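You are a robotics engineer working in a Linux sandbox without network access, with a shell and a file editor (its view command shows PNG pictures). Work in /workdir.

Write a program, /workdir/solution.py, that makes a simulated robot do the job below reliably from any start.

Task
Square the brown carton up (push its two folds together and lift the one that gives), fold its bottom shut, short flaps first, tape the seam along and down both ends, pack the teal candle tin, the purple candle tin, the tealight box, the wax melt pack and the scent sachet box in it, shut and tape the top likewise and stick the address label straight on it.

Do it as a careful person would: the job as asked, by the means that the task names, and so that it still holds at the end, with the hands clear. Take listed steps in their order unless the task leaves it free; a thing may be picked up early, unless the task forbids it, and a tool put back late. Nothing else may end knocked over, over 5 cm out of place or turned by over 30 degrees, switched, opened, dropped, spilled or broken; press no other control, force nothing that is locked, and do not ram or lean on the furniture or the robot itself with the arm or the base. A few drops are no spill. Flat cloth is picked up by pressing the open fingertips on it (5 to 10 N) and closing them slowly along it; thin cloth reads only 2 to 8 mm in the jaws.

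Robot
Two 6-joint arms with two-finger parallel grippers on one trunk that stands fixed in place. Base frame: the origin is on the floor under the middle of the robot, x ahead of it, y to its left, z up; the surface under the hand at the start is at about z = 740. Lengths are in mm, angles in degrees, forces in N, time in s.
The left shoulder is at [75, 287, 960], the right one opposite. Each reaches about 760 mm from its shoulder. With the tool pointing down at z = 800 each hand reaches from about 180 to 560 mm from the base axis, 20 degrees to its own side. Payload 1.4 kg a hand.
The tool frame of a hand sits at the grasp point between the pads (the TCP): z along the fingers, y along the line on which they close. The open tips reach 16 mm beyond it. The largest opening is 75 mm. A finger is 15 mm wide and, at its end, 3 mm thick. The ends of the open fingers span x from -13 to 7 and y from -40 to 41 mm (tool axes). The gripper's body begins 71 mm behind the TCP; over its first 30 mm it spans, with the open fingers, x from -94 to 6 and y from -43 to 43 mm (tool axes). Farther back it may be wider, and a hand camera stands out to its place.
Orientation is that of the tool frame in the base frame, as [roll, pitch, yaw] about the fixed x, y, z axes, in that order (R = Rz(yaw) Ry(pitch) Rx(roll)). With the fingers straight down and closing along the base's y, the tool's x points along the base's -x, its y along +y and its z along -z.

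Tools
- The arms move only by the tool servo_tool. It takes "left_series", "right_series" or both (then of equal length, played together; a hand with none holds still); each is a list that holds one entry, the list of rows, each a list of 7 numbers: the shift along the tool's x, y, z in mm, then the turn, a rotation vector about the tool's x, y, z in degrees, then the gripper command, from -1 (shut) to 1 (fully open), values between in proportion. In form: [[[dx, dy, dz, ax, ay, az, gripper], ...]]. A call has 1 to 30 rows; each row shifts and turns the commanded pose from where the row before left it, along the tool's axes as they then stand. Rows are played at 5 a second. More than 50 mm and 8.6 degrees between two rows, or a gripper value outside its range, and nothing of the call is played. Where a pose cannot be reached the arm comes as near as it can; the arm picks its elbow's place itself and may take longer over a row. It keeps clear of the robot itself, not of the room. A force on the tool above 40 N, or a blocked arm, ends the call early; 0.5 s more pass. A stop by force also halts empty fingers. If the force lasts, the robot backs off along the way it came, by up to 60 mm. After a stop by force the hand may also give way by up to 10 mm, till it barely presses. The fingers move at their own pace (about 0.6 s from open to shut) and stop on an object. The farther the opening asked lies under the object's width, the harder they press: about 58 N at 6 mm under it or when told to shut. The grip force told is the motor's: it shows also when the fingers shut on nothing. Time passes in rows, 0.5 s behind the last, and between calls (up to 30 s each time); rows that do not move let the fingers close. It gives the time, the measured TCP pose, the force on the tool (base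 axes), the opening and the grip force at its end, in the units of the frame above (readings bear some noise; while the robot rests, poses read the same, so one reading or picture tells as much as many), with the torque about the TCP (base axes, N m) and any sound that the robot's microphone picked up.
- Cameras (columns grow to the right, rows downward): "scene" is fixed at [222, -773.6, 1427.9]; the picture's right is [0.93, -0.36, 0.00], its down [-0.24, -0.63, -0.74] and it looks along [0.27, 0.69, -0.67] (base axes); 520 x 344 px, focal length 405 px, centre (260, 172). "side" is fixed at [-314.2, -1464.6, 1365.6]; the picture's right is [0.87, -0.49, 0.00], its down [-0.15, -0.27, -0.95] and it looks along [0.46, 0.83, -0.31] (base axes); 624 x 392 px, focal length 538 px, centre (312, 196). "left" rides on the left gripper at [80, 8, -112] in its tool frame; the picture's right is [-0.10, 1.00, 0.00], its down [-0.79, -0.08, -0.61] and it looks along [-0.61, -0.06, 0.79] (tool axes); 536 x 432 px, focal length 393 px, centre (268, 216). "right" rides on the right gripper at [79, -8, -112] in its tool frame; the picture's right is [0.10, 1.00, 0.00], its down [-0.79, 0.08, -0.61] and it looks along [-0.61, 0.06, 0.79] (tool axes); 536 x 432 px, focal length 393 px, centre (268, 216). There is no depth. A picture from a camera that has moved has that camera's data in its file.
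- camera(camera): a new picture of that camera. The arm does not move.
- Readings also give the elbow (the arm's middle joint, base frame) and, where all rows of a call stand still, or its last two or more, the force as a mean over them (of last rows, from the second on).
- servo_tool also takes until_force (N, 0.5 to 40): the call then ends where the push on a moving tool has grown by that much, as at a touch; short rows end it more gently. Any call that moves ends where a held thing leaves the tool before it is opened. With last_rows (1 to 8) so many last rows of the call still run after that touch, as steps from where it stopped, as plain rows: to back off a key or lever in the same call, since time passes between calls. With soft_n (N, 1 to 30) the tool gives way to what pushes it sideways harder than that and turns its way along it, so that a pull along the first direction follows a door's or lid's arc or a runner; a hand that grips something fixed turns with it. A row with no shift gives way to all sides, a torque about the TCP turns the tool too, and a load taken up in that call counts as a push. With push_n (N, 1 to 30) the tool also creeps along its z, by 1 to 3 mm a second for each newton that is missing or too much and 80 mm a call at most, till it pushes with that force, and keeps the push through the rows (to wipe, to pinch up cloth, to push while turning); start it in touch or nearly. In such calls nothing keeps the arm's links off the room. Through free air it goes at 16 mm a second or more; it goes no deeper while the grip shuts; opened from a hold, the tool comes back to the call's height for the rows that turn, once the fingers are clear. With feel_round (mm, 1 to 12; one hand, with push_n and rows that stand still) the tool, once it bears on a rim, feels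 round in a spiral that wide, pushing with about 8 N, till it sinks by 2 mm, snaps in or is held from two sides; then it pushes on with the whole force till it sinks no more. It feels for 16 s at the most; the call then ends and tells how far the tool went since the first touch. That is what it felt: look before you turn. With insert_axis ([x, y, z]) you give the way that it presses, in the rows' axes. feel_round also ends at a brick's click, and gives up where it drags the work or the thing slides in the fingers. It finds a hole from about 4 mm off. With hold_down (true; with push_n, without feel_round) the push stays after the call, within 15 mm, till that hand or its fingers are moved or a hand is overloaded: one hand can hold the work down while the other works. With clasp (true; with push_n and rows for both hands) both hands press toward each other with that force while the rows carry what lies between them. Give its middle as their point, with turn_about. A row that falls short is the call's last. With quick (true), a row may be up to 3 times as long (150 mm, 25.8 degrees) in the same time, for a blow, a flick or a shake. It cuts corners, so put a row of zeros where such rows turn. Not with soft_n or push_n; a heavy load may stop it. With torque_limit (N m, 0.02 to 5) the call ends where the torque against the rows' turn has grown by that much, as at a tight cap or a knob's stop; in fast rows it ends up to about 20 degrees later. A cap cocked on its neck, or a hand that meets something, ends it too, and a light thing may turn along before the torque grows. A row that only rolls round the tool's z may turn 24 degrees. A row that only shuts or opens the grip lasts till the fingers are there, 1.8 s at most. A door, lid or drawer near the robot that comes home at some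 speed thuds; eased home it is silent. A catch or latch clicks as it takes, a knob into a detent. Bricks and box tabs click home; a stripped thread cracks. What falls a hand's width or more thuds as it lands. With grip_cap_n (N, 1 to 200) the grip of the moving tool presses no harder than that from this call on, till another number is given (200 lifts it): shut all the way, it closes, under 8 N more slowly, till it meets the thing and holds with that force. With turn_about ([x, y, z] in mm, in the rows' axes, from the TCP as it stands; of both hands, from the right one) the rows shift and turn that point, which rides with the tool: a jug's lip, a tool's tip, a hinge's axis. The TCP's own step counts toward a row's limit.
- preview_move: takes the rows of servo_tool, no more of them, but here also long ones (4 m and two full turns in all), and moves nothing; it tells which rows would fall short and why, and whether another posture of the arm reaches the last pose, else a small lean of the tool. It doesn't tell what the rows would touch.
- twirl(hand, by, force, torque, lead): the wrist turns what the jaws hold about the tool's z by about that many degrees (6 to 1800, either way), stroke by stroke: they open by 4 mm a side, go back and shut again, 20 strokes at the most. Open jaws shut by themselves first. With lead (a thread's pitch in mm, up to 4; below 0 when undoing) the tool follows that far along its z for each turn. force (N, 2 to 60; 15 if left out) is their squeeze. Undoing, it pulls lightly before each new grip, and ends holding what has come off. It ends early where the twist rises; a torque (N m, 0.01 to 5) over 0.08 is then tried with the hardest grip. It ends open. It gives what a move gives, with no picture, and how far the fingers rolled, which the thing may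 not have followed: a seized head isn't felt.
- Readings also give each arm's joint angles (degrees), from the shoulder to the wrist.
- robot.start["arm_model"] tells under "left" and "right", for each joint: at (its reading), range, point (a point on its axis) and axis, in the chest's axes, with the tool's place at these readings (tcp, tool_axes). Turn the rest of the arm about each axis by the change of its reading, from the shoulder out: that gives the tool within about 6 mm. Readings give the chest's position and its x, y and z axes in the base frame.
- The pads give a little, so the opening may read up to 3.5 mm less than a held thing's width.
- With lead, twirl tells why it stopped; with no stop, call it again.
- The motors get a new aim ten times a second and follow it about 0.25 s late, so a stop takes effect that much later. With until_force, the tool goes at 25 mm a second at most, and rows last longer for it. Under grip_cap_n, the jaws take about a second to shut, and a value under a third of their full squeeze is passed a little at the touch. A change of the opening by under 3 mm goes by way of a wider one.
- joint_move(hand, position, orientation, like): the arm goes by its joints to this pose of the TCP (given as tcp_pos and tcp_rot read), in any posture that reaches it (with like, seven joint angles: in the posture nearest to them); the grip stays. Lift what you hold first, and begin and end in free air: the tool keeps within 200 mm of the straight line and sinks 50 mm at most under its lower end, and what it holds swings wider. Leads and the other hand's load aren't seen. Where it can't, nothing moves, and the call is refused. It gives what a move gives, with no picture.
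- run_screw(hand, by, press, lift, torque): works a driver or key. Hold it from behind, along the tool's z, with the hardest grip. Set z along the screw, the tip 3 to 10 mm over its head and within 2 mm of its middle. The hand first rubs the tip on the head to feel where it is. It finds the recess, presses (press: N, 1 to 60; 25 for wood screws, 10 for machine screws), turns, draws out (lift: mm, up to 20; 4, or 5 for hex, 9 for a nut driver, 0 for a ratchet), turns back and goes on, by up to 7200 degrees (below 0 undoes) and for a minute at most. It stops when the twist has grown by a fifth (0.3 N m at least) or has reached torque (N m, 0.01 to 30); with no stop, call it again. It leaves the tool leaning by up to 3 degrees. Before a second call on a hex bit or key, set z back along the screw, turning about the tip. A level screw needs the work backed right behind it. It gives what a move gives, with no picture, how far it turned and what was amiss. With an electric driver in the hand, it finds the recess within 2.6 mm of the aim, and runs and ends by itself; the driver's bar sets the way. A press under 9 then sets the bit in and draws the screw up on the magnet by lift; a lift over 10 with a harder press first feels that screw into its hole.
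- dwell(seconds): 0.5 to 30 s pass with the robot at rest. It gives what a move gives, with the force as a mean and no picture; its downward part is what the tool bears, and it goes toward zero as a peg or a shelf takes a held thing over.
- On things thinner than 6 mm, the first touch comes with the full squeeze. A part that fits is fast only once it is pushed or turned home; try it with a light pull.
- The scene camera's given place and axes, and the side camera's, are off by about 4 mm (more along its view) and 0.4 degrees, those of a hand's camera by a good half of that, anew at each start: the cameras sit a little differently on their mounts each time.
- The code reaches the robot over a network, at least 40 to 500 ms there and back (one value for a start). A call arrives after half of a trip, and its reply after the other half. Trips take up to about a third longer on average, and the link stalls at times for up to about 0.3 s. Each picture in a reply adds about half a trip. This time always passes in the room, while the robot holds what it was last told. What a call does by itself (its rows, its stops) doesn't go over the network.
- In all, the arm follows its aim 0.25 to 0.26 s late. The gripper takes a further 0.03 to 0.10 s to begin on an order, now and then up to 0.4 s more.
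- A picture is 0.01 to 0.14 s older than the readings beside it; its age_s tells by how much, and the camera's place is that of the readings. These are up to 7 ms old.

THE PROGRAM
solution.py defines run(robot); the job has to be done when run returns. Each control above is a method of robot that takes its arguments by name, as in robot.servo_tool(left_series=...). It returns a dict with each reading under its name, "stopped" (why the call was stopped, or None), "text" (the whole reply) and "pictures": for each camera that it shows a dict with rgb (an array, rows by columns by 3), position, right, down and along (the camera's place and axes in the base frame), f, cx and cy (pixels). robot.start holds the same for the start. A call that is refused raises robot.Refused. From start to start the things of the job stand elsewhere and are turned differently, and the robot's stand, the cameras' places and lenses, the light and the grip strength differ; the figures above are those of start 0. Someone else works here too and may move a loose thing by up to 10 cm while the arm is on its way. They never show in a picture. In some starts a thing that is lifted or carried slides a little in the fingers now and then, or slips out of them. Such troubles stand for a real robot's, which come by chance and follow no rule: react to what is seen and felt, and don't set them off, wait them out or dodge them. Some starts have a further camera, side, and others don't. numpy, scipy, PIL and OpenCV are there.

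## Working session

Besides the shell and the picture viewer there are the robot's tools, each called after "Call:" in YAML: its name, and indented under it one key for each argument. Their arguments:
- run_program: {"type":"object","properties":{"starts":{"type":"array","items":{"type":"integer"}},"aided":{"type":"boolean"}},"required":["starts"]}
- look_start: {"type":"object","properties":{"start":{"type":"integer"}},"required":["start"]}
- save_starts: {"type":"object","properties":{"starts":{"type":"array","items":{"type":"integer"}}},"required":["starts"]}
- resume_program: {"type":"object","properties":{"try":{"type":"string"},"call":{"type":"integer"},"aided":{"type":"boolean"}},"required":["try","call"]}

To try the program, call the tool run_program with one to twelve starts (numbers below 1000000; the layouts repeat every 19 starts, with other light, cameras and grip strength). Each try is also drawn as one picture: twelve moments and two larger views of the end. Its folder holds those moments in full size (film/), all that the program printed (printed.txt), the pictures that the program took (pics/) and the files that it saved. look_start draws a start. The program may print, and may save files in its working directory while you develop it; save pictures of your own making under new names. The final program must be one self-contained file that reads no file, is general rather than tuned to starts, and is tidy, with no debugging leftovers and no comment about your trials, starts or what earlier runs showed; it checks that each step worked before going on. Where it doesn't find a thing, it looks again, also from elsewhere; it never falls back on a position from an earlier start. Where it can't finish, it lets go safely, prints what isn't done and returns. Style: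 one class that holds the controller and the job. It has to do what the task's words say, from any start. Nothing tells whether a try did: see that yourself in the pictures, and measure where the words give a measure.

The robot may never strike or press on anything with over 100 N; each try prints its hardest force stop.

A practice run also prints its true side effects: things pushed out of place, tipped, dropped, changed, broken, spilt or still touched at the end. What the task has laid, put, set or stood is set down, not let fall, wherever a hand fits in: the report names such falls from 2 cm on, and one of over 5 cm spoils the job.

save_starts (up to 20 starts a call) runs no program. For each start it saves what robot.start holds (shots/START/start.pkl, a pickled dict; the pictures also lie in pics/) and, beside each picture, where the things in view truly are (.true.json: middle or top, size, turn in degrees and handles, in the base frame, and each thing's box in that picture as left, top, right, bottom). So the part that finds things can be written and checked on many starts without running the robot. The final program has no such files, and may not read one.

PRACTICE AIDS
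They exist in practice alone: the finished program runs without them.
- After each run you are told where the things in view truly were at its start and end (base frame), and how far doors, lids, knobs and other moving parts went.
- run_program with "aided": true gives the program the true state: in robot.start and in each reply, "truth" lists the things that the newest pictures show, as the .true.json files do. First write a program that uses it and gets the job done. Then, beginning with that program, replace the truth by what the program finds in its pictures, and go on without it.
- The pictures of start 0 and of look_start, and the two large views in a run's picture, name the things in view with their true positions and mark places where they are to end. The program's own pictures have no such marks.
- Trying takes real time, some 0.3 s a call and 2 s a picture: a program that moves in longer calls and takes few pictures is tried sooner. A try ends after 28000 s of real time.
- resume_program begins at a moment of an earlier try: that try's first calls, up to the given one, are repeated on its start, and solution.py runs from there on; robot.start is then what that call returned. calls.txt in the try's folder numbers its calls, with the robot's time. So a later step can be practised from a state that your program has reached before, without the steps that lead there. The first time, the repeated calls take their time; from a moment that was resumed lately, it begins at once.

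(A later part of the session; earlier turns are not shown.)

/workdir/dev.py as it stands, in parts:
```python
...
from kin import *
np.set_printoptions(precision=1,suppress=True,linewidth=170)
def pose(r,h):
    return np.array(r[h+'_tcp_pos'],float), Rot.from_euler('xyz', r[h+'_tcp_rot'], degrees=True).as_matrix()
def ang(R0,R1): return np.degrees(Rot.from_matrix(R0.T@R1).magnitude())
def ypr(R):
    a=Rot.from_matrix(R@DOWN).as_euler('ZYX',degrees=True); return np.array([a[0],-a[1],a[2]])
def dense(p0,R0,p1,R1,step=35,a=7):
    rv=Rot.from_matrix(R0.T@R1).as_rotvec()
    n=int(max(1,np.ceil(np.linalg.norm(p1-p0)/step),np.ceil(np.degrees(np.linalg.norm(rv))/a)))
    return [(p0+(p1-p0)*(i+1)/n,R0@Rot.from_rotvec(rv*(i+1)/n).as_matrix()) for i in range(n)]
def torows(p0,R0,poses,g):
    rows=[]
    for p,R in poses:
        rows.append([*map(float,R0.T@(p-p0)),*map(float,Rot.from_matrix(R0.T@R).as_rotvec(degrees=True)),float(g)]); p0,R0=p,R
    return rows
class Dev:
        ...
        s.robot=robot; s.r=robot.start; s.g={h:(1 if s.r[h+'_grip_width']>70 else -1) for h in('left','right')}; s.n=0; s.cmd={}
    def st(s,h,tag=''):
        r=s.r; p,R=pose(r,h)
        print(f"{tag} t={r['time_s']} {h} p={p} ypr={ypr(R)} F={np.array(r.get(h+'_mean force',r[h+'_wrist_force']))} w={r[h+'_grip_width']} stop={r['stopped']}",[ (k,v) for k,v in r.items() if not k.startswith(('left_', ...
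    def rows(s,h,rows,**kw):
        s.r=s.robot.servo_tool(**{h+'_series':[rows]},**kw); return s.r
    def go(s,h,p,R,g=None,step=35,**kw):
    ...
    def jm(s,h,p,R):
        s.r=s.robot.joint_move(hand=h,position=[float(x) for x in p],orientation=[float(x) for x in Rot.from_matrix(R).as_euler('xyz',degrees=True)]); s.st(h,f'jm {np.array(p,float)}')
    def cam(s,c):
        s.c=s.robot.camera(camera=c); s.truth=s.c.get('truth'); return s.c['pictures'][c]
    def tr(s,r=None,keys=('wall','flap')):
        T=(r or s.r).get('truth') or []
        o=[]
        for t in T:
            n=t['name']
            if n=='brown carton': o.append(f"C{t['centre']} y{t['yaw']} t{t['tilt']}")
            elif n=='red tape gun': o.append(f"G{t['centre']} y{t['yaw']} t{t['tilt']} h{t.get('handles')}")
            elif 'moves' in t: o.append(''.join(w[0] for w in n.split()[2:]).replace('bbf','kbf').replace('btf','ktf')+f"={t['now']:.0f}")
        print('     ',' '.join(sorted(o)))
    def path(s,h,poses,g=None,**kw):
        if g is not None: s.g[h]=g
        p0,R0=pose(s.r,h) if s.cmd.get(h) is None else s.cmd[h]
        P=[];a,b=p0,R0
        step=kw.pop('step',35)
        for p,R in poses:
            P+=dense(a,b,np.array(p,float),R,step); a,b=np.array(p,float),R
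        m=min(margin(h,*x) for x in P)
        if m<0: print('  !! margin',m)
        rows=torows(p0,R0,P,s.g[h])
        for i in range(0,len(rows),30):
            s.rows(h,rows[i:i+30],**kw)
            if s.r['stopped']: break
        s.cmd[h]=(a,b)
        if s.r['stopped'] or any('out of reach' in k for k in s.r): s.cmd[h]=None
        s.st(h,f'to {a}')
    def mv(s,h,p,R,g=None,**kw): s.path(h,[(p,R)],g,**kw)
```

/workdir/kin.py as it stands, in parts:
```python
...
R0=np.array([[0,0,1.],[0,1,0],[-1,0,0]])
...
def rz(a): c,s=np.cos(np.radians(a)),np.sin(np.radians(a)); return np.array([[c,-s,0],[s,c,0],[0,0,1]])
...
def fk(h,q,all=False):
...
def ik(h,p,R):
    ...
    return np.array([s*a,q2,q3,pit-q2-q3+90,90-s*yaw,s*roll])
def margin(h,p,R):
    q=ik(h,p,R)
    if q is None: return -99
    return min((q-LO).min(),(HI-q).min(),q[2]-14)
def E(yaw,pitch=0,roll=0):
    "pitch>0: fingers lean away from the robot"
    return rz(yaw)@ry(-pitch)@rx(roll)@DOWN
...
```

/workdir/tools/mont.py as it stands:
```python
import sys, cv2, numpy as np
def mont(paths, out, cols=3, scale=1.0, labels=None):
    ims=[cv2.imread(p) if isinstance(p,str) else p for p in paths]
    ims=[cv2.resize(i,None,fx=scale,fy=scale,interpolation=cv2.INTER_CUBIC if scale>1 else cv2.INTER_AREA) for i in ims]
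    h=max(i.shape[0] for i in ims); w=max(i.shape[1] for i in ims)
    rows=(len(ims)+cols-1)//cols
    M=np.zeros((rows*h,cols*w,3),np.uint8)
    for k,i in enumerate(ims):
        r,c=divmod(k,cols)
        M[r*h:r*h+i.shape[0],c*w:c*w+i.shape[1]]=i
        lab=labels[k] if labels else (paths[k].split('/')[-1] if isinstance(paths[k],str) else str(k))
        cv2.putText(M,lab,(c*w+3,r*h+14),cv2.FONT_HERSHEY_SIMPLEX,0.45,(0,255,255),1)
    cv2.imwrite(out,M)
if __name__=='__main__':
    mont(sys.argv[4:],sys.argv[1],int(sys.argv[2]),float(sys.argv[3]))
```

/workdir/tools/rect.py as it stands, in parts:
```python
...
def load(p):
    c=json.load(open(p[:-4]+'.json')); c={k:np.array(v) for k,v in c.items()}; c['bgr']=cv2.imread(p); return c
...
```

View /workdir/runs/005_start0/film.png

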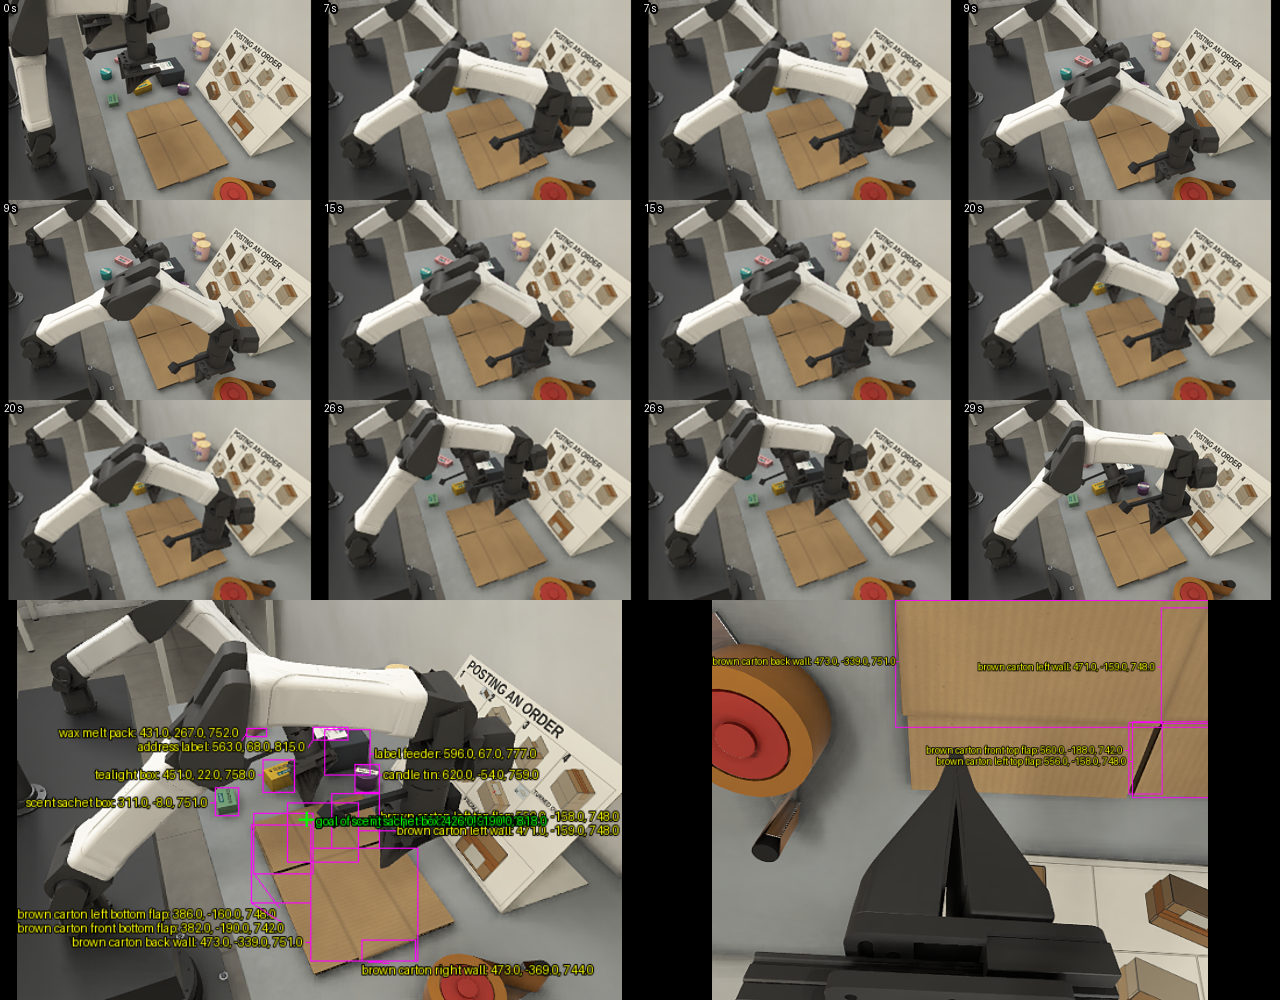

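```bash
cd /workdir; python3 - <<'EOF'
s=open('dev.py').read()
s=s.replace("np.set_printoptions(precision=1,suppress=True,linewidth=170)","""np.set_printoptions(precision=1,suppress=True,linewidth=170)
import builtins
def print(*a,**k):
    with open('log.txt','a') as f: builtins.print(*a,**k,file=f)
def f0(v): return '('+' '.join(f'{x:.0f}' for x in v)+')'
def f1(v): return '('+' '.join(f'{x:.1f}' for x in v)+')'""")
i=s.index("    def st(s,h"); j=s.index("    def rows(")
s=s[:i]+'''    def st(s,h,tag=''):
        r=s.r; p,R=pose(r,h)
        ex=[(k,v) for k,v in r.items() if not k.startswith(('left_','right_','chest','truth','pictures','text','time_s','stopped','arm_model')) and 'joints allow' not in k]
        print(f"{s.n} {h[0]} {tag} p{f1(p)} {f0(ypr(R))} F{f0(r.get(h+'_mean force',r[h+'_wrist_force']))} w{r[h+'_grip_width']:.1f}",r['stopped'] or '',ex or '')
'''+s[j:]
s=s.replace("s.r=s.robot.servo_tool(","s.n+=1; s.r=s.robot.servo_tool(").replace("s.c=s.robot.camera","s.n+=1; s.c=s.robot.camera").replace("s.r=s.robot.joint_move","s.n+=1; s.cmd[h]=(np.array(p,float),R); s.r=s.robot.joint_move")
s=s.replace("s.st(h,f'to {a}')","s.st(h,f0(a))")
s=s.replace("""o.append(f"C{t['centre']} y{t['yaw']} t{t['tilt']}")""","""o.append(f"C{f0(t['centre'])}y{t['yaw']:.0f}t{t['tilt']}")""")
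s=s.replace("""o.append(f"G{t['centre']} y{t['yaw']} t{t['tilt']} h{t.get('handles')}")""","""o.append(f"G{f0(t['centre'])}y{t['yaw']:.0f}t{t['tilt']}h{f0(t['handles'][0])}") if s.showgun else None""")
s=s.replace("s.n=0;","s.n=0; s.showgun=False;")
open('dev.py','w').write(s)
EOF
cat > solution.py <<'EOF'
import sys; sys.path.insert(0,'/workdir')
from dev import *
def run(robot):
    d=Dev(robot)
    RL=E(0,15,-35); RR=E(0,0,0)
    tip=lambda p,R: np.array(p,float)-16*R[:,2]
    d.mv('left',tip([471,-70,850],RL),RL,-1)
    d.mv('left',tip([471,-86,741],RL),RL,-1,step=20)
    d.mv('right',tip([472,-470,850],RR),RR,-1)
    d.mv('right',tip([472,-470,742],RR),RR,-1,step=20)
    for y in [-446,-442,-438,-434,-430]:
        d.mv('right',tip([472,y,742],RR),RR); d.st('left'); d.tr()
    d.cam('left'); d.cam('right')
    for th in [4,8,12,20,30,45,60,75,90]:
        a=np.radians(th)
        d.mv('right',tip([472,-303+25-153*np.cos(a)-10*np.sin(a),742+140*np.sin(a)-3],RR),RR,step=10); d.st('left'); d.tr()
        if th in(12,45,90): d.cam('side')
    d.mv('right',tip([472,-400,900],RR),RR,step=10); d.tr()
    d.cam('side'); d.tr(d.c)
EOF
```

```text
(no output)
```

Call:
run_program:
  starts: [0]
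  aided: true

```text
start 0: the program ran to its end; ended at 27 s after 25 calls; force stops 0; side effects: none; picture: runs/006_start0/film.png
truly, at the start (base frame, mm): brown carton middle [471.0, -198.0, 742.0], turned -90.0 degrees; candle tin middle [322.0, 179.0, 759.0], turned 124.0 degrees; brown carton inside top [427.0, -198.0, 818.0], turned -90.0 degrees; candle tin middle [620.0, -54.0, 759.0], turned -35.0 degrees; tealight box middle [451.0, 22.0, 758.0], turned 11.0 degrees; wax melt pack middle [431.0, 267.0, 752.0], turned -58.0 degrees; scent sachet box middle [311.0, -8.0, 751.0], turned -95.0 degrees; address label middle [563.0, 68.0, 815.0], turned -92.0 degrees; brown carton left bottom flap middle [386.0, -168.0, 748.0], turned to 0.0 degrees (shut 90.0, open 0.0); brown carton front bottom flap middle [382.0, -198.0, 742.0], turned to 0.0 degrees (shut 90.0, open 0.0); brown carton left wall middle [471.0, -168.0, 748.0], turned to 2.0 degrees (shut 90.0, open 0.0); brown carton back bottom flap middle [383.0, -348.0, 751.0], turned to 0.0 degrees (shut 90.0, open 0.0); brown carton right bottom flap middle [387.0, -378.0, 744.0], turned to -0.0 degrees (shut 90.0, open 0.0); brown carton back wall middle [472.0, -348.0, 751.0], turned to 178.0 degrees (shut 90.0, open 0.0); brown carton left top flap middle [556.0, -167.0, 748.0], turned to 0.0 degrees (shut 90.0, open 0.0); brown carton right wall middle [472.0, -378.0, 744.0], turned to 2.0 degrees (shut 90.0, open 0.0)
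truly, at the end (base frame, mm): brown carton middle [473.0, -188.0, 742.0], turned -89.0 degrees; candle tin middle [322.0, 179.0, 759.0], turned 124.0 degrees; brown carton inside top [428.0, -188.0, 818.0], turned -89.0 degrees; candle tin middle [620.0, -54.0, 759.0], turned -35.0 degrees; tealight box middle [451.0, 22.0, 758.0], turned 11.0 degrees; wax melt pack middle [431.0, 267.0, 752.0], turned -58.0 degrees; scent sachet box middle [311.0, -8.0, 751.0], turned -95.0 degrees; address label middle [563.0, 68.0, 815.0], turned -92.0 degrees; brown carton left wall middle [472.0, -152.0, 773.0], turned to 21.4 degrees (shut 90.0, open 0.0); brown carton left bottom flap middle [387.0, -153.0, 773.0], turned to -0.0 degrees (shut 90.0, open 0.0); brown carton left top flap middle [557.0, -150.0, 773.0], turned to -0.0 degrees (shut 90.0, open 0.0); brown carton back wall middle [476.0, -327.0, 800.0], turned to 158.6 degrees (shut 90.0, open 0.0); brown carton front bottom flap middle [384.0, -189.0, 742.0], turned to 0.0 degrees (shut 90.0, open 0.0); brown carton front top flap middle [562.0, -186.0, 742.0], turned to 0.0 degrees (shut 90.0, open 0.0); brown carton right wall middle [477.0, -363.0, 769.0], turned to 21.4 degrees (shut 90.0, open 0.0); brown carton back bottom flap middle [387.0, -329.0, 800.0], turned to -0.0 degrees (shut 90.0, open 0.0)
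truly, parts that move: brown carton left bottom flap turns from 90 (shut) to 0 (open) degrees: 0 at the start, 0 to 0 on the way, -0 at the end; brown carton front bottom flap turns from 90 (shut) to 0 (open) degrees: 0 at the start, 0 to 0 on the way, 0 at the end; brown carton left wall turns from 90 (shut) to 0 (open) degrees: 2 at the start, 2 to 22 on the way, 21.4 at the end; brown carton back bottom flap turns from 90 (shut) to 0 (open) degrees: 0 at the start, 0 to 0 on the way, -0 at the end; brown carton right bottom flap turns from 90 (shut) to 0 (open) degrees: -0 at the start, -0 to -0 on the way, -0 at the end; brown carton back wall turns from 90 (shut) to 0 (open) degrees: 178 at the start, 158 to 178 on the way, 158.6 at the end; brown carton left top flap turns from 90 (shut) to 0 (open) degrees: 0 at the start, 0 to 0 on the way, -0 at the end; brown carton right wall turns from 90 (shut) to 0 (open) degrees: 2 at the start, 2 to 22 on the way, 21.4 at the end
```

```bash
cd /workdir; cat runs/006_start0/log.txt | cut -c1-200
```

```text
1 l (468 -61 863) p(468.7 -61.4 862.7) (-0 15 -35) F(-5 2 -0) w0.0  
2 l (468 -77 754) p(466.3 -76.0 757.9) (-0 15 -35) F(-6 7 8) w0.0  
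3 r (472 -470 866) p(471.3 -471.0 866.1) (-0 0 -0) F(-5 2 -1) w0.1  
4 r (472 -470 758) p(471.3 -469.9 760.1) (-0 -0 -0) F(-4 1 1) w0.1  
5 r (472 -446 758) p(469.8 -446.9 756.8) (0 -0 -0) F(4 -2 -1) w0.1  
5 l  p(466.1 -76.0 758.0) (-0 15 -35) F(-2 4 7) w0.0  
      C(472 -188 742)y-90t0 bw=178 lbf=0 ltf=0 lw=2 rbf=-0 rtf=-0 rw=2
6 r (472 -442 758) p(470.5 -444.8 756.7) (0 -0 -1) F(2 -2 -0) w0.1  
6 l  p(466.2 -76.0 758.0) (-0 15 -35) F(-3 4 6) w0.0  
      C(472 -186 742)y-90t0 bw=178 lbf=0 ltf=0 lw=2 rbf=-0 rtf=-0 rw=2
7 r (472 -438 758) p(470.9 -444.1 756.6) (1 -0 -1) F(3 -4 -1) w0.1  
7 l  p(466.2 -76.0 758.0) (-0 15 -35) F(-3 5 7) w0.0  
      C(472 -186 742)y-90t0 bw=178 lbf=0 ltf=0 lw=2 rbf=-0 rtf=-0 rw=2
8 r (472 -434 758) p(471.7 -443.4 756.6) (1 -0 -2) F(3 -4 -1) w0.1  
8 l  p(466.2 -76.0 758.0) (-0 15 -35) F(-2 6 8) w0.0  
      C(472 -186 742)y-90t0 bw=178 lbf=0 ltf=0 lw=2 rbf=-0 rtf=-0 rw=2
9 r (472 -430 758) p(472.2 -442.7 756.7) (1 -0 -3) F(3 -6 -1) w0.1  
9 l  p(466.2 -75.9 758.0) (-0 15 -35) F(-2 5 7) w0.0  
      C(472 -186 742)y-89t0 bw=178 lbf=0 ltf=0 lw=2 rbf=-0 rtf=-0 rw=2
12 r (472 -431 765) p(473.2 -442.7 761.7) (1 -0 -3) F(0 -5 -2) w0.1  
12 l  p(466.2 -75.9 758.0) (-0 15 -35) F(-3 6 8) w0.0  
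      C(472 -186 743)y-89t1 bw=178 lbf=0 ltf=0 lw=2 rbf=-0 rtf=-0 rw=2
13 r (472 -431 774) p(473.7 -442.2 772.0) (1 0 -3) F(-0 -3 -1) w0.1  
13 l  p(466.2 -76.0 758.0) (-0 15 -35) F(-4 5 8) w0.0  
      C(472 -186 746)y-89t2 bw=178 lbf=0 ltf=0 lw=2 rbf=-0 rtf=-0 rw=2
14 r (472 -430 784) p(474.0 -441.2 782.0) (1 0 -3) F(1 -4 -1) w0.1  
14 l  p(466.2 -76.0 758.0) (-0 15 -35) F(-3 5 7) w0.0  
      C(473 -186 749)y-89t4 bw=178 lbf=0 ltf=0 lw=2 rbf=-0 rtf=-0 rw=2
16 r (472 -425 803) p(474.3 -438.5 801.1) (1 0 -3) F(1 -5 -0) w0.1  
16 l  p(466.2 -75.9 758.0) (-0 15 -35) F(-3 5 7) w0.0  
      C(473 -185 755)y-89t7 bw=178 kbf=0 lbf=0 ltf=0 lw=2 rbf=-0 rtf=-0 rw=2
17 r (472 -416 825) p(475.6 -433.6 822.5) (1 1 -4) F(-0 -7 0) w0.1  
17 l  p(466.2 -75.9 758.0) (-0 15 -35) F(-3 6 7) w0.0  
      C(473 -184 761)y-89t11 bw=178 kbf=0 lbf=0 ltf=0 lw=2 rbf=-0 rtf=-0 rw=2
18 r (472 -393 854) p(476.3 -422.9 854.7) (2 1 -7) F(1 -11 2) w0.1  
18 l  p(466.2 -75.9 757.9) (-0 14 -35) F(-2 6 6) w0.0  
      C(473 -182 770)y-89t16 bw=178 kbf=0 lbf=0 ltf=0 lw=2 rbf=-0 rtf=-0 rw=2
20 r (472 -363 876) p(475.2 -410.5 881.4) (4 -0 -12) F(1 -16 5) w0.1  
20 l  p(466.2 -75.8 757.9) (-0 14 -35) F(-2 6 7) w0.0  
      C(473 -180 779)y-89t21 bw=178 kbf=0 lbf=0 ltf=0 lw=2 rbf=-0 rtf=-0 rw=2
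21 r (472 -327 890) p(474.6 -396.9 903.4) (5 -1 -18) F(2 -24 11) w0.1  
21 l  p(466.2 -75.6 757.9) (-0 14 -35) F(-2 5 8) w0.0  
      C(473 -177 785)y-89t25 bw=178 kbf=0 lbf=0 ltf=0 lw=2 rbf=-0 rtf=-0 rw=2
22 r (472 -288 895) p(475.3 -387.8 918.0) (6 -1 -25) F(3 -0 1) w0.1 stopped in row 4 (right hand): the arm was blocked (hand on something outside); the commanded pose is now the measured one [('stops 
22 l  p(466.3 -75.4 759.4) (0 14 -35) F(-0 0 0) w0.0 stopped in row 4 (right hand): the arm was blocked (hand on something outside); the commanded pose is now the measured one [('stops so far', 1)]
      C(473 -188 742)y-89t0 bw=158 fbf=0 ftf=0 kbf=-0 lbf=-0 ltf=-0 lw=22 rw=22
24 r (472 -400 916) p(471.7 -397.6 916.6) (-1 1 2) F(-2 1 -0) w0.1  [('stops so far', 1)]
      C(473 -188 742)y-89t0 bw=159 fbf=0 ftf=0 kbf=-0 lbf=-0 ltf=-0 lw=21 rw=21
      C(473 -188 742)y-89t0 bw=159 fbf=0 ftf=0 kbf=-0 lbf=-0 ltf=-0 lw=21 rw=21
```

```bash
cd /workdir; cat >> kin.py <<'EOF'
EOF
python3 - <<'EOF'
s=open('kin.py').read()
s=s.replace("def margin(","""def jac(h,q,tip=(0,0,0)):
    p,R=fk(h,q); p=p+R@np.array(tip,float); J=np.zeros((6,6))
    for i in range(6):
        qq=np.array(q,float); qq[i]+=1e-3; p1,R1=fk(h,qq); p1=p1+R1@np.array(tip,float)
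        J[:3,i]=(p1-p)/np.radians(1e-3)/1000; J[3:,i]=Rot.from_matrix(R1@R.T).as_rotvec()/np.radians(1e-3)
    return J
def margin(""")
open('kin.py','w').write(s)
s=open('dev.py').read()
s=s.replace("        s.st(h,f0(a))","""        s.st(h,f0(a))
        with open('raw.pkl','ab') as f: pickle.dump((h,s.cmd[h],{k:v for k,v in s.r.items() if k!='pictures'}),f)""")
open('dev.py','w').write(s)
EOF
cat > solution.py <<'EOF'
import sys; sys.path.insert(0,'/workdir')
from dev import *
def run(robot):
    d=Dev(robot)
    tip=lambda p,R: np.array(p,float)-16*R[:,2]
    R=E(0,0,0)
    d.mv('left',tip([340,370,850],R),R,-1)
    d.mv('left',tip([340,370,745],R),R,-1)
    for p in [[340,370,738],[340,370,734],[340,370,730],[350,370,730],[360,370,730],[340,370,730],[325,370,730],[340,370,730],[340,385,730],[340,400,730],[340,370,730],[340,350,730],[340,370,730],[340,370,760]]:
        d.mv('left',tip(p,R),R); d.path('left',[(tip(p,R),R)]*3)
    RL=E(0,15,-35); RR=E(0,0,20)
    d.mv('left',tip([340,370,880],R),R,-1)
    d.mv('left',tip([471,-70,880],RL),RL,-1)
    d.mv('left',tip([471,-86,740],RL),RL,-1,step=20)
    d.mv('right',tip([472,-470,850],RR),RR,-1)
    d.mv('right',tip([472,-466,741],RR),RR,-1,step=20)
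    d.mv('right',tip([472,-444,741],RR),RR,-1,step=10)
    d.cam('left'); d.cam('right')
    q0=ik('right',tip([472,-444,742],RR),RR); J=jac('right',q0,(0,0,16))
    K=np.array([200,200,200,20,10,10.])
    for F in [5,10,14,17,20,23,26,29]:
        q=q0+np.degrees(J[:3].T@[0,F,0]/K)
        d.mv('right',*fk('right',q)); d.st('left'); d.tr()
        w=[t['now'] for t in d.r['truth'] if t['name'].endswith('right wall')]
        if w and w[0]>8: break
    d.cam('side'); d.cam('right')
EOF
```

```text
(no output)
```

Call:
run_program:
  starts: [0]
  aided: true

```text
start 0: the program ran to its end; ended at 54 s after 48 calls; force stops 0; side effects: pk carton is still touched; pk label feed is still touched; pk carton right is still touched; picture: runs/007_start0/film.png
truly, at the start (base frame, mm): brown carton middle [471.0, -198.0, 742.0], turned -90.0 degrees; candle tin middle [322.0, 179.0, 759.0], turned 124.0 degrees; brown carton inside top [427.0, -198.0, 818.0], turned -90.0 degrees; candle tin middle [620.0, -54.0, 759.0], turned -35.0 degrees; tealight box middle [451.0, 22.0, 758.0], turned 11.0 degrees; wax melt pack middle [431.0, 267.0, 752.0], turned -58.0 degrees; scent sachet box middle [311.0, -8.0, 751.0], turned -95.0 degrees; address label middle [563.0, 68.0, 815.0], turned -92.0 degrees; brown carton left bottom flap middle [386.0, -168.0, 748.0], turned to 0.0 degrees (shut 90.0, open 0.0); brown carton front bottom flap middle [382.0, -198.0, 742.0], turned to 0.0 degrees (shut 90.0, open 0.0); brown carton left wall middle [471.0, -168.0, 748.0], turned to 2.0 degrees (shut 90.0, open 0.0); brown carton back bottom flap middle [383.0, -348.0, 751.0], turned to 0.0 degrees (shut 90.0, open 0.0); brown carton right bottom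 flap middle [387.0, -378.0, 744.0], turned to -0.0 degrees (shut 90.0, open 0.0); brown carton back wall middle [472.0, -348.0, 751.0], turned to 178.0 degrees (shut 90.0, open 0.0); brown carton left top flap middle [556.0, -167.0, 748.0], turned to 0.0 degrees (shut 90.0, open 0.0); brown carton right wall middle [472.0, -378.0, 744.0], turned to 2.0 degrees (shut 90.0, open 0.0)
truly, at the end (base frame, mm): brown carton middle [472.0, -179.0, 742.0], turned -88.0 degrees; candle tin middle [322.0, 179.0, 759.0], turned 124.0 degrees; brown carton inside top [427.0, -181.0, 819.0], turned -88.0 degrees; candle tin middle [620.0, -54.0, 759.0], turned -35.0 degrees; tealight box middle [451.0, 22.0, 758.0], turned 11.0 degrees; wax melt pack middle [431.0, 267.0, 752.0], turned -58.0 degrees; scent sachet box middle [311.0, -8.0, 751.0], turned -95.0 degrees; address label middle [563.0, 70.0, 815.0], turned -93.0 degrees; brown carton right wall middle [478.0, -359.0, 744.0], turned to 2.0 degrees (shut 90.0, open 0.0); brown carton left wall middle [471.0, -149.0, 749.0], turned to 2.0 degrees (shut 90.0, open 0.0); brown carton back wall middle [477.0, -329.0, 751.0], turned to 178.0 degrees (shut 90.0, open 0.0); brown carton left bottom flap middle [386.0, -152.0, 749.0], turned to 0.0 degrees (shut 90.0, open 0.0); brown carton right bottom flap middle [394.0, -362.0, 744.0], turned to 0.0 degrees (shut 90.0, open 0.0); brown carton left top flap middle [556.0, -146.0, 749.0], turned to 0.0 degrees (shut 90.0, open 0.0); red tape gun middle [501.0, -584.0, 769.0], turned 24.0 degrees; brown carton back top flap middle [566.0, -326.0, 751.0], turned to 0.0 degrees (shut 90.0, open 0.0)
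truly, parts that move: brown carton left bottom flap turns from 90 (shut) to 0 (open) degrees: 0 at the start, 0 to 0 on the way, 0 at the end; brown carton front bottom flap turns from 90 (shut) to 0 (open) degrees: 0 at the start, 0 to 0 on the way, 0 at the end; brown carton left wall turns from 90 (shut) to 0 (open) degrees: 2 at the start, 2 to 2 on the way, 2 at the end; brown carton back bottom flap turns from 90 (shut) to 0 (open) degrees: 0 at the start, 0 to 0 on the way, 0 at the end; brown carton right bottom flap turns from 90 (shut) to 0 (open) degrees: -0 at the start, -0 to -0 on the way, 0 at the end; brown carton back wall turns from 90 (shut) to 0 (open) degrees: 178 at the start, 178 to 178 on the way, 178 at the end; brown carton left top flap turns from 90 (shut) to 0 (open) degrees: 0 at the start, 0 to 0 on the way, 0 at the end; brown carton right wall turns from 90 (shut) to 0 (open) degrees: 2 at the start, 2 to 2 on the way, 2 at the end
```

```bash
cd /workdir; tail -28 runs/007_start0/log.txt | cut -c1-200; cat > tools/fitk.py <<'EOF'
import sys,pickle; sys.path.insert(0,'.')
from kin import *
np.set_printoptions(precision=2,suppress=True,linewidth=170)
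f=open(sys.argv[1],'rb'); A=[];B=[]
while 1:
    try: h,c,r=pickle.load(f)
    except EOFError: break
    if c is None: continue
    q=np.delete(r[h+'_joint angles'],2); dq=ik(h,*c)-q
    F=np.array(r.get(h+'_mean force',r[h+'_wrist_force'])); T=np.array(r[h+'_torque'])
    tau=-jac(h,q).T@np.r_[F,T]
    A.append(np.radians(dq)); B.append(tau)
    if len(A)%2==0 and len(A)<32: print(h[0],dq,tau)
A=np.array(A);B=np.array(B)
print('K',(A*B).sum(0)/(A*A).sum(0), (B*B).sum(0)/(A*B).sum(0))
EOF
python3 tools/fitk.py runs/007_start0/raw.pkl
```

```text
  !! margin -99
34 r (472 -475 865) p(462.8 -456.3 873.3) (-0 0 18) F(-2 0 0) w0.0  [('right hand out of reach, approached as far as the arm can', 'row 10 (row 10: joint 4 at its end (1 is at the shoulder); short by 
35 r (472 -471 756) p(471.6 -468.5 756.4) (0 -1 20) F(-5 3 3) w0.0  
36 r (472 -449 756) p(473.2 -460.7 756.0) (1 0 17) F(3 -8 7) w0.0  
39 r (473 -430 761) p(475.0 -444.8 756.7) (1 0 21) F(4 -8 3) w0.0  
39 l  p(465.9 -76.3 758.0) (-0 14 -35) F(-2 4 6) w0.0  
      C(471 -186 742)y-89t0 bw=178 lbf=0 ltf=0 lw=2 rbf=-0 rtf=-0 rw=2
40 r (474 -411 767) p(476.7 -441.1 756.8) (1 1 22) F(3 -13 3) w0.0  
40 l  p(466.7 -75.0 758.1) (-0 14 -35) F(-2 7 7) w0.0  
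      C(473 -184 742)y-89t0 bw=178 lbf=0 ltf=0 lw=2 rbf=-0 rtf=-0 rw=2
41 r (474 -396 772) p(477.6 -439.0 756.6) (1 1 22) F(2 -18 3) w0.0  
41 l  p(466.7 -74.7 758.1) (-0 14 -35) F(-1 7 8) w0.0  
      C(473 -184 742)y-89t0 bw=178 lbf=0 ltf=0 lw=2 rbf=-0 rtf=-0 rw=2
42 r (475 -385 776) p(478.9 -437.4 756.3) (1 1 22) F(-5 -17 4) w0.0  
42 l  p(466.3 -74.6 758.1) (-0 14 -35) F(-2 8 10) w0.0  
      C(473 -184 742)y-89t0 bw=178 lbf=0 ltf=0 lw=2 rbf=-0 rtf=-0 rw=2
43 r (475 -374 781) p(479.4 -435.8 756.5) (1 1 23) F(2 -24 6) w0.0  
43 l  p(465.9 -74.1 758.1) (-1 14 -35) F(0 8 9) w0.0  
      C(473 -183 742)y-89t0 bw=178 lbf=0 ltf=0 lw=2 rbf=-0 rtf=-0 rw=2
44 r (476 -364 786) p(480.3 -433.3 756.1) (1 2 23) F(-4 -22 5) w0.0  
44 l  p(465.5 -73.3 757.7) (-1 14 -35) F(-2 9 12) w0.0  
      C(472 -182 742)y-89t0 bw=178 lbf=0 ltf=0 lw=2 rbf=-0 rtf=-0 rw=2
45 r (477 -354 792) p(482.9 -430.0 756.3) (1 2 24) F(-5 -24 6) w0.0  
45 l  p(464.2 -71.5 757.4) (-2 14 -34) F(-1 10 13) w0.0  
      C(472 -180 742)y-88t0 bw=178 lbf=0 ltf=0 lw=2 rbf=0 rtf=-0 rw=2
46 r (478 -345 798) p(482.8 -428.2 756.1) (1 3 25) F(0 -30 8) w0.0  
46 l  p(463.7 -70.7 757.2) (-2 14 -34) F(-2 10 13) w0.0  
      C(472 -179 742)y-88t0 bw=178 lbf=0 ltf=0 lw=2 rbf=0 rtf=-0 rw=2
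l [-0.09  0.22 -0.08 -0.24  0.   -0.19] [-0.09  0.53  0.59  0.17  0.04  0.01]
l [-0.09  0.18  0.05 -0.53  0.   -0.19] [ 0.02  0.13 -0.25 -0.28 -0.01 -0.01]
l [-0.09  0.65  0.07 -1.12  0.   -0.19] [ 0.13  3.83  2.3  -0.18 -0.16 -0.03]
l [-0.09  1.04  0.47 -2.21  0.   -0.19] [-0.05  6.53  3.52 -0.57 -0.13  0.  ]
l [-0.04  0.97  0.12 -3.5  -0.4  -0.04] [ 0.29  5.48  2.24 -1.13 -0.27 -0.02]
l [-0.    0.63  0.02 -5.15 -0.7   0.1 ] [ 0.42  3.43  0.46 -1.59 -0.29 -0.02]
l [-0.09  0.84  0.57 -2.51 -0.5  -0.29] [-0.38  6.71  3.95 -0.35  0.   -0.04]
l [-0.16  0.92  0.89 -0.41  0.2  -0.46] [-0.71  8.4   5.9   0.22  0.15 -0.06]
l [-0.09  1.04  0.47 -2.11  0.1   0.01] [-0.06  6.83  3.74 -0.57 -0.11 -0.04]
l [-0.2   1.05  0.4  -2.74  3.1  -1.  ] [-1.36  5.85  2.87 -0.75  0.77 -0.17]
l [-0.55  1.05  0.14 -3.19  6.4  -2.15] [-2.53  4.9   2.08 -0.94  1.6  -0.34]
l [ 0.11  1.24  0.17 -1.91  0.3   0.01] [-0.05  6.25  3.86 -0.17 -0.07 -0.02]
l [ 0.33  1.11  0.28 -1.28 -4.5   1.33] [ 1.3   5.93  3.88  0.01 -1.16  0.22]
l [-0.09  1.04  0.47 -2.21 -0.4  -0.09] [-0.36  5.97  3.28 -0.51  0.02 -0.02]
l [ 0.01 -0.17 -0.23  0.1  -0.3  -0.09] [-0.08 -0.26 -0.02  0.13  0.05 -0.02]
K [332.63 330.37 188.38  14.31  12.52   9.28] [347.31 411.98 357.11  19.88  12.69   9.47]
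```

```bash
cd /workdir; cat >> dev.py <<'EOF'
    def thing(s,n,r=None):
        for t in (r or s.r).get('truth') or []:
            if t['name'].endswith(n): return t
    def both(s,tl,tr,n=None,**kw):
        out={}; cur={h:(s.cmd.get(h) or pose(s.r,h)) for h in('left','right')}; T={'left':tl,'right':tr}
        n=n or max(len(dense(*cur[h],*T[h],kw.get('step',35))) for h in T); kw.pop('step',0)
        for h in T:
            (p0,R0),(p1,R1)=cur[h],T[h]; rv=Rot.from_matrix(R0.T@R1).as_rotvec()
            P=[(p0+(p1-p0)*(i+1)/n,R0@Rot.from_rotvec(rv*(i+1)/n).as_matrix()) for i in range(n)]
            m=min(margin(h,*x) for x in P)
            if m<0: print('  !! margin',h,m)
            out[h+'_series']=[torows(p0,R0,P,s.g[h])]; s.cmd[h]=T[h]
        s.n+=1; s.r=s.robot.servo_tool(**out,**kw)
        if s.r['stopped']: s.cmd={}
        s.st('left',f0(tl[0])); s.st('right',f0(tr[0]))
K=np.array([340,370,350,17,13,10.])
def tip(p,R): return np.array(p,float)-16*R[:,2]
def loaded(h,p,R,F,at=(0,0,16)):
    q=ik(h,p,R); J=jac(h,q,at)
    return fk(h,q+np.degrees(J[:3].T@np.array(F,float)/K))
EOF
cat > solution.py <<'EOF'
import sys; sys.path.insert(0,'/workdir')
from dev import *
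def run(robot):
    d=Dev(robot)
    c=d.thing('carton inside'); yaw=c['yaw']+90; M=rz(yaw); o=np.array([*c['top'][:2],0])+M@[44.5,105,0]
    W=lambda *p:o+M@np.array(p,float)
    RL=M@E(0,0,-40); RR=M@E(0,0,40)
    d.g={'left':-1,'right':-1}
    d.both((tip(W(0,15,850),RL),RL),(tip(W(0,-375,850),RR),RR))
    d.both((tip(W(0,10,743),RL),RL),(tip(W(0,-372,744),RR),RR),step=20)
    d.both((tip(W(0,0,743),RL),RL),(tip(W(0,-360,744),RR),RR),step=20)
    d.cam('left'); d.cam('right'); d.cam('side')
    for F in [5,10,15,20,24,28,32,35,38]:
        d.both(loaded('left',tip(W(0,0,743),RL),RL,M@[0,-F,0]),loaded('right',tip(W(0,-360,745),RR),RR,M@[0,F,0]),n=3); d.tr()
        if d.r['stopped'] or d.thing('wall')['now'] not in(2,178): break
    d.cam('side'); d.cam('right'); d.cam('left')
EOF
```

```text
(no output)
```

Call:
run_program:
  starts: [9]
  aided: true

```text
start 9: the program ran to its end; ended at 18 s after 18 calls; force stops 0; side effects: pk carton is still touched; pk carton right is still touched; pk carton left is still touched; picture: runs/008_start9/film.png
truly, at the start (base frame, mm): brown carton middle [330.0, -148.0, 742.0], turned -85.0 degrees; candle tin middle [482.0, 55.0, 759.0], turned 5.0 degrees; brown carton inside top [286.0, -152.0, 818.0], turned -85.0 degrees; candle tin middle [619.0, -39.0, 759.0], turned 9.0 degrees; tealight box middle [387.0, 107.0, 758.0], turned 85.0 degrees; wax melt pack middle [412.0, 224.0, 752.0], turned 83.0 degrees; scent sachet box middle [397.0, 337.0, 751.0], turned -169.0 degrees; address label middle [586.0, 162.0, 815.0], turned -98.0 degrees; brown carton left bottom flap middle [243.0, -126.0, 748.0], turned to 0.0 degrees (shut 90.0, open 0.0); brown carton left wall middle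 [327.0, -118.0, 748.0], turned to 2.0 degrees (shut 90.0, open 0.0); brown carton front bottom flap middle [242.0, -156.0, 742.0], turned to 0.0 degrees (shut 90.0, open 0.0); brown carton left top flap middle [412.0, -110.0, 748.0], turned to 0.0 degrees (shut 90.0, open 0.0); brown carton front top flap middle [419.0, -139.0, 742.0], turned to 0.0 degrees (shut 90.0, open 0.0); label feeder middle [619.0, 157.0, 777.0], turned -98.0 degrees; brown carton back bottom flap middle [256.0, -306.0, 751.0], turned to 0.0 degrees (shut 90.0, open 0.0); brown carton back wall middle [344.0, -297.0, 751.0], turned to 178.0 degrees (shut 90.0, open 0.0)
truly, at the end (base frame, mm): brown carton middle [332.0, -146.0, 742.0], turned -84.0 degrees; candle tin middle [482.0, 55.0, 759.0], turned 5.0 degrees; brown carton inside top [288.0, -151.0, 819.0], turned -84.0 degrees; candle tin middle [619.0, -39.0, 759.0], turned 9.0 degrees; tealight box middle [387.0, 107.0, 758.0], turned 85.0 degrees; scent sachet box middle [397.0, 337.0, 751.0], turned -169.0 degrees; address label middle [586.0, 162.0, 815.0], turned -98.0 degrees; brown carton left wall middle [329.0, -116.0, 749.0], turned to 2.4 degrees (shut 90.0, open 0.0); brown carton right wall middle [350.0, -326.0, 745.0], turned to 2.4 degrees (shut 90.0, open 0.0); brown carton back wall middle [347.0, -296.0, 752.0], turned to 177.6 degrees (shut 90.0, open 0.0); brown carton left top flap middle [413.0, -108.0, 749.0], turned to 0.0 degrees (shut 90.0, open 0.0); brown carton right bottom flap middle [266.0, -334.0, 745.0], turned to -0.0 degrees (shut 90.0, open 0.0); brown carton left bottom flap middle [244.0, -125.0, 749.0], turned to 0.0 degrees (shut 90.0, open 0.0); brown carton front top flap middle [420.0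, -138.0, 742.0], turned to 0.1 degrees (shut 90.0, open 0.0); brown carton back bottom flap middle [259.0, -305.0, 752.0], turned to 0.0 degrees (shut 90.0, open 0.0); brown carton back top flap middle [435.0, -287.0, 752.0], turned to 0.0 degrees (shut 90.0, open 0.0)
truly, parts that move: brown carton left bottom flap turns from 90 (shut) to 0 (open) degrees: 0 at the start, 0 to 0 on the way, 0 at the end; brown carton left wall turns from 90 (shut) to 0 (open) degrees: 2 at the start, 2 to 2.4 on the way, 2.4 at the end; brown carton front bottom flap turns from 90 (shut) to 0 (open) degrees: 0 at the start, 0 to 0 on the way, 0 at the end; brown carton left top flap turns from 90 (shut) to 0 (open) degrees: 0 at the start, 0 to 0 on the way, 0 at the end; brown carton front top flap turns from 90 (shut) to 0 (open) degrees: 0 at the start, 0 to 0.1 on the way, 0.1 at the end; brown carton back bottom flap turns from 90 (shut) to 0 (open) degrees: 0 at the start, 0 to 0 on the way, 0 at the end; brown carton back wall turns from 90 (shut) to 0 (open) degrees: 178 at the start, 177.6 to 178 on the way, 177.6 at the end; brown carton right wall turns from 90 (shut) to 0 (open) degrees: 2 at the start, 2 to 2.4 on the way, 2.4 at the end
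```

```bash
cd /workdir; cat > tools/last.sh <<'EOF'
#!/bin/bash
ls -d /workdir/runs/* | sort | tail -${1:-1}
EOF
chmod +x tools/last.sh; cat > tools/pics.py <<'EOF'
import sys,glob,cv2,os; sys.path.insert(0,'/workdir/tools')
from mont import mont
# usage: pics.py [run] cols scale patterns...
a=sys.argv[1:]
run=a.pop(0) if a[0].startswith('runs') else sorted(glob.glob('/workdir/runs/*'))[-1]
cols=int(a[0]); sc=float(a[1]); P=[]
for pat in a[2:] or ['']:
    P+=[p for p in sorted(glob.glob(f'{run}/pics/*{pat}*.png')) if not os.path.basename(p).startswith('000')]
ims=[cv2.imread(p) for p in P]
ims=[i[::-1,::-1].copy() if ('left' in p or 'right' in p) else i for i,p in zip(ims,P)]
mont(ims,'/workdir/view/a.png',cols,sc,[os.path.basename(p)[:-4] for p in P])
EOF
cat $(tools/last.sh)/log.txt | cut -c1-200; python3 tools/pics.py 3 0.8
```

```text
1 l (319 -18 862) p(318.7 -17.9 863.2) (5 0 -40) F(0 0 1) w0.1  
1 r (355 -427 862) p(353.0 -428.0 861.4) (5 -0 39) F(-2 3 1) w0.1  
2 l (319 -23 755) p(318.7 -23.0 757.5) (5 -0 -40) F(-1 5 6) w0.1  
2 r (354 -424 756) p(353.3 -425.6 756.6) (5 -0 40) F(0 -1 -0) w0.1  
3 l (320 -33 755) p(318.9 -28.9 757.2) (5 -1 -39) F(0 12 14) w0.1  
3 r (353 -412 756) p(352.3 -415.6 755.6) (5 -0 39) F(4 -6 4) w0.1  
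7 l (324 -42 763) p(320.5 -37.3 759.9) (5 -0 -41) F(1 4 2) w0.1  
7 r (352 -401 765) p(354.2 -409.6 757.7) (5 -0 41) F(-1 -2 0) w0.1  
      C(330 -146 742)y-84t0 bw=178 ftf=0 kbf=0 ktf=0 lbf=0 ltf=0 lw=2 rbf=-0 rw=2
8 l (326 -51 771) p(320.6 -38.2 760.2) (5 0 -41) F(-2 10 2) w0.1  
8 r (351 -390 772) p(354.2 -408.7 758.1) (4 0 41) F(2 -12 0) w0.1  
      C(330 -146 742)y-84t0 bw=178 ftf=0 kbf=0 ktf=0 lbf=0 ltf=0 lw=2 rbf=-0 rw=2
9 l (329 -59 780) p(320.9 -39.1 760.7) (5 0 -42) F(-0 11 2) w0.1  
9 r (350 -379 781) p(354.8 -407.7 758.2) (4 0 41) F(-1 -11 0) w0.1  
      C(331 -146 742)y-84t0 bw=178 ftf=0 kbf=0 ktf=0 lbf=0 ltf=0 lw=2 rbf=-0 rw=2
10 l (331 -67 789) p(321.9 -39.7 761.6) (5 0 -42) F(-4 17 0) w0.1  
10 r (349 -369 789) p(354.6 -406.8 758.5) (4 0 41) F(2 -17 -1) w0.1  
      C(331 -146 742)y-84t0 bw=178 ftf=0 kbf=0 ktf=0 lbf=0 ltf=0 lw=2 rbf=-0 rw=2
11 l (332 -73 796) p(322.0 -40.4 761.8) (5 0 -42) F(0 17 2) w0.1  
11 r (349 -362 797) p(355.4 -405.7 758.5) (4 -0 42) F(-1 -17 0) w0.1  
      C(332 -146 742)y-84t0 bw=178 ftf=0 kbf=0 ktf=0 lbf=0 ltf=0 lw=2 rbf=-0 rw=2
12 l (333 -79 803) p(322.2 -41.3 762.1) (5 0 -42) F(-4 22 0) w0.1  
12 r (350 -355 804) p(354.3 -404.5 759.2) (4 -0 42) F(-1 -20 -0) w0.1  
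      C(332 -147 742)y-84t0 bw=178 ftf=0 kbf=0 ktf=0 lbf=0 ltf=0 lw=2 rbf=-0 rw=2
13 l (334 -84 811) p(322.3 -41.8 762.9) (5 0 -42) F(-1 26 -1) w0.1  
13 r (350 -348 812) p(354.7 -403.4 759.8) (4 -0 42) F(2 -25 0) w0.1  
      C(332 -147 742)y-84t0 bw=178 ftf=0 kbf=0 ktf=0 lbf=0 ltf=0 lw=2 rbf=-0 rw=2
14 l (334 -88 817) p(322.4 -42.1 763.4) (5 0 -42) F(-1 26 -1) w0.1  
14 r (351 -343 818) p(354.3 -402.8 759.4) (4 -0 43) F(1 -24 -1) w0.1  
      C(332 -146 742)y-84t0 bw=178 ftf=0 kbf=0 ktf=0 lbf=0 ltf=0 lw=2 rbf=-0 rw=2
15 l (335 -92 823) p(322.3 -42.8 763.7) (5 0 -42) F(-3 30 -1) w0.1  
15 r (352 -339 823) p(355.2 -402.2 760.1) (3 -0 43) F(2 -31 -1) w0.1  
      C(332 -146 742)y-84t0 bw=178 ftf=0 kbf=0 ktf=0 lbf=0 ltf=0 lw=2 rbf=-0 rw=2
```

View /workdir/view/a.png

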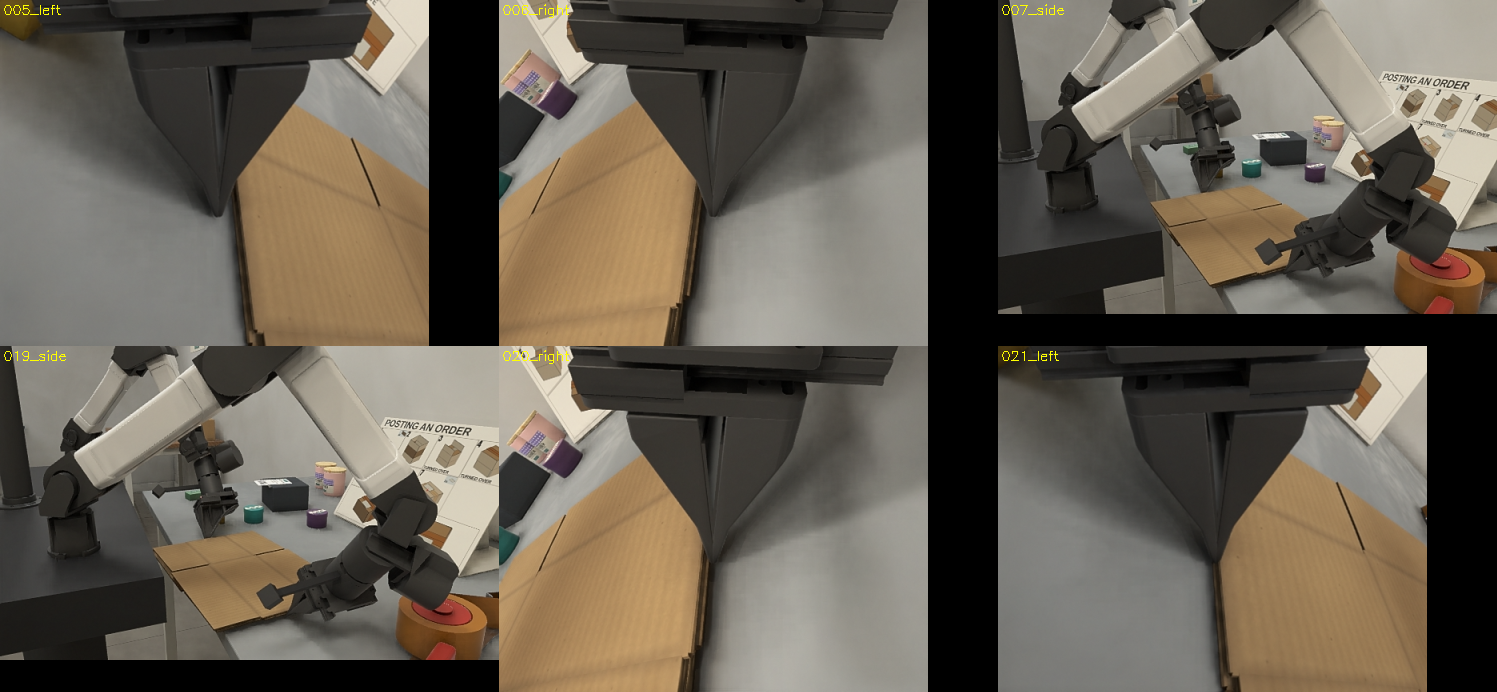

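```bash
cd /workdir; cat > solution.py <<'EOF'
import sys; sys.path.insert(0,'/workdir')
from dev import *
def run(robot):
    d=Dev(robot)
    c=d.thing('carton inside'); yaw=c['yaw']+90; M=rz(yaw); o=np.array([*c['top'][:2],0])+M@[44.5,105,0]
    W=lambda *p:o+M@np.array(p,float)
    RL=M@E(0,0,-35); RR=M@E(0,0,20)
    d.g={'left':-1,'right':-1}
    d.both((tip(W(0,15,850),RL),RL),(tip(W(0,-375,850),RR),RR))
    d.both((tip(W(0,10,743),RL),RL),(tip(W(0,-372,743),RR),RR),step=20)
    def sq(F,tilt,L=360,n=3):
        u=np.array([0,-np.cos(np.radians(tilt)),np.sin(np.radians(tilt))])
        d.both(loaded('left',tip(W(0,0,743),RL),RL,M@u*F),loaded('right',tip(W(0,0,743)+M@u*L,RR),RR,-M@u*F),n=n); d.tr()
    sq(5,0); sq(15,0); sq(15,8)
    for F in [18,21,24,27,30,33,36,39]:
        sq(F,8)
        if d.r['stopped'] or 5<d.thing('wall')['now']<175: break
    d.cam('side')
    for th in [20,30,45,60,75,90,100]:
        a=np.radians(th); v=np.array([210+150*np.cos(a),150*np.sin(a)])
        sq(5,np.degrees(np.arctan2(v[1],v[0])),np.hypot(*v),n=5)
    d.cam('side'); d.cam('right'); d.cam('left')
    d.both((tip(W(0,30,760),RL),RL),(tip(W(0,-260,900),RR),RR),step=20); d.tr()
    d.both((tip(W(0,80,900),RL),RL),(tip(W(0,-300,950),RR),RR)); d.tr()
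    d.cam('side'); d.cam('scene'); d.tr(d.c)
EOF
```

```text
(no output)
```

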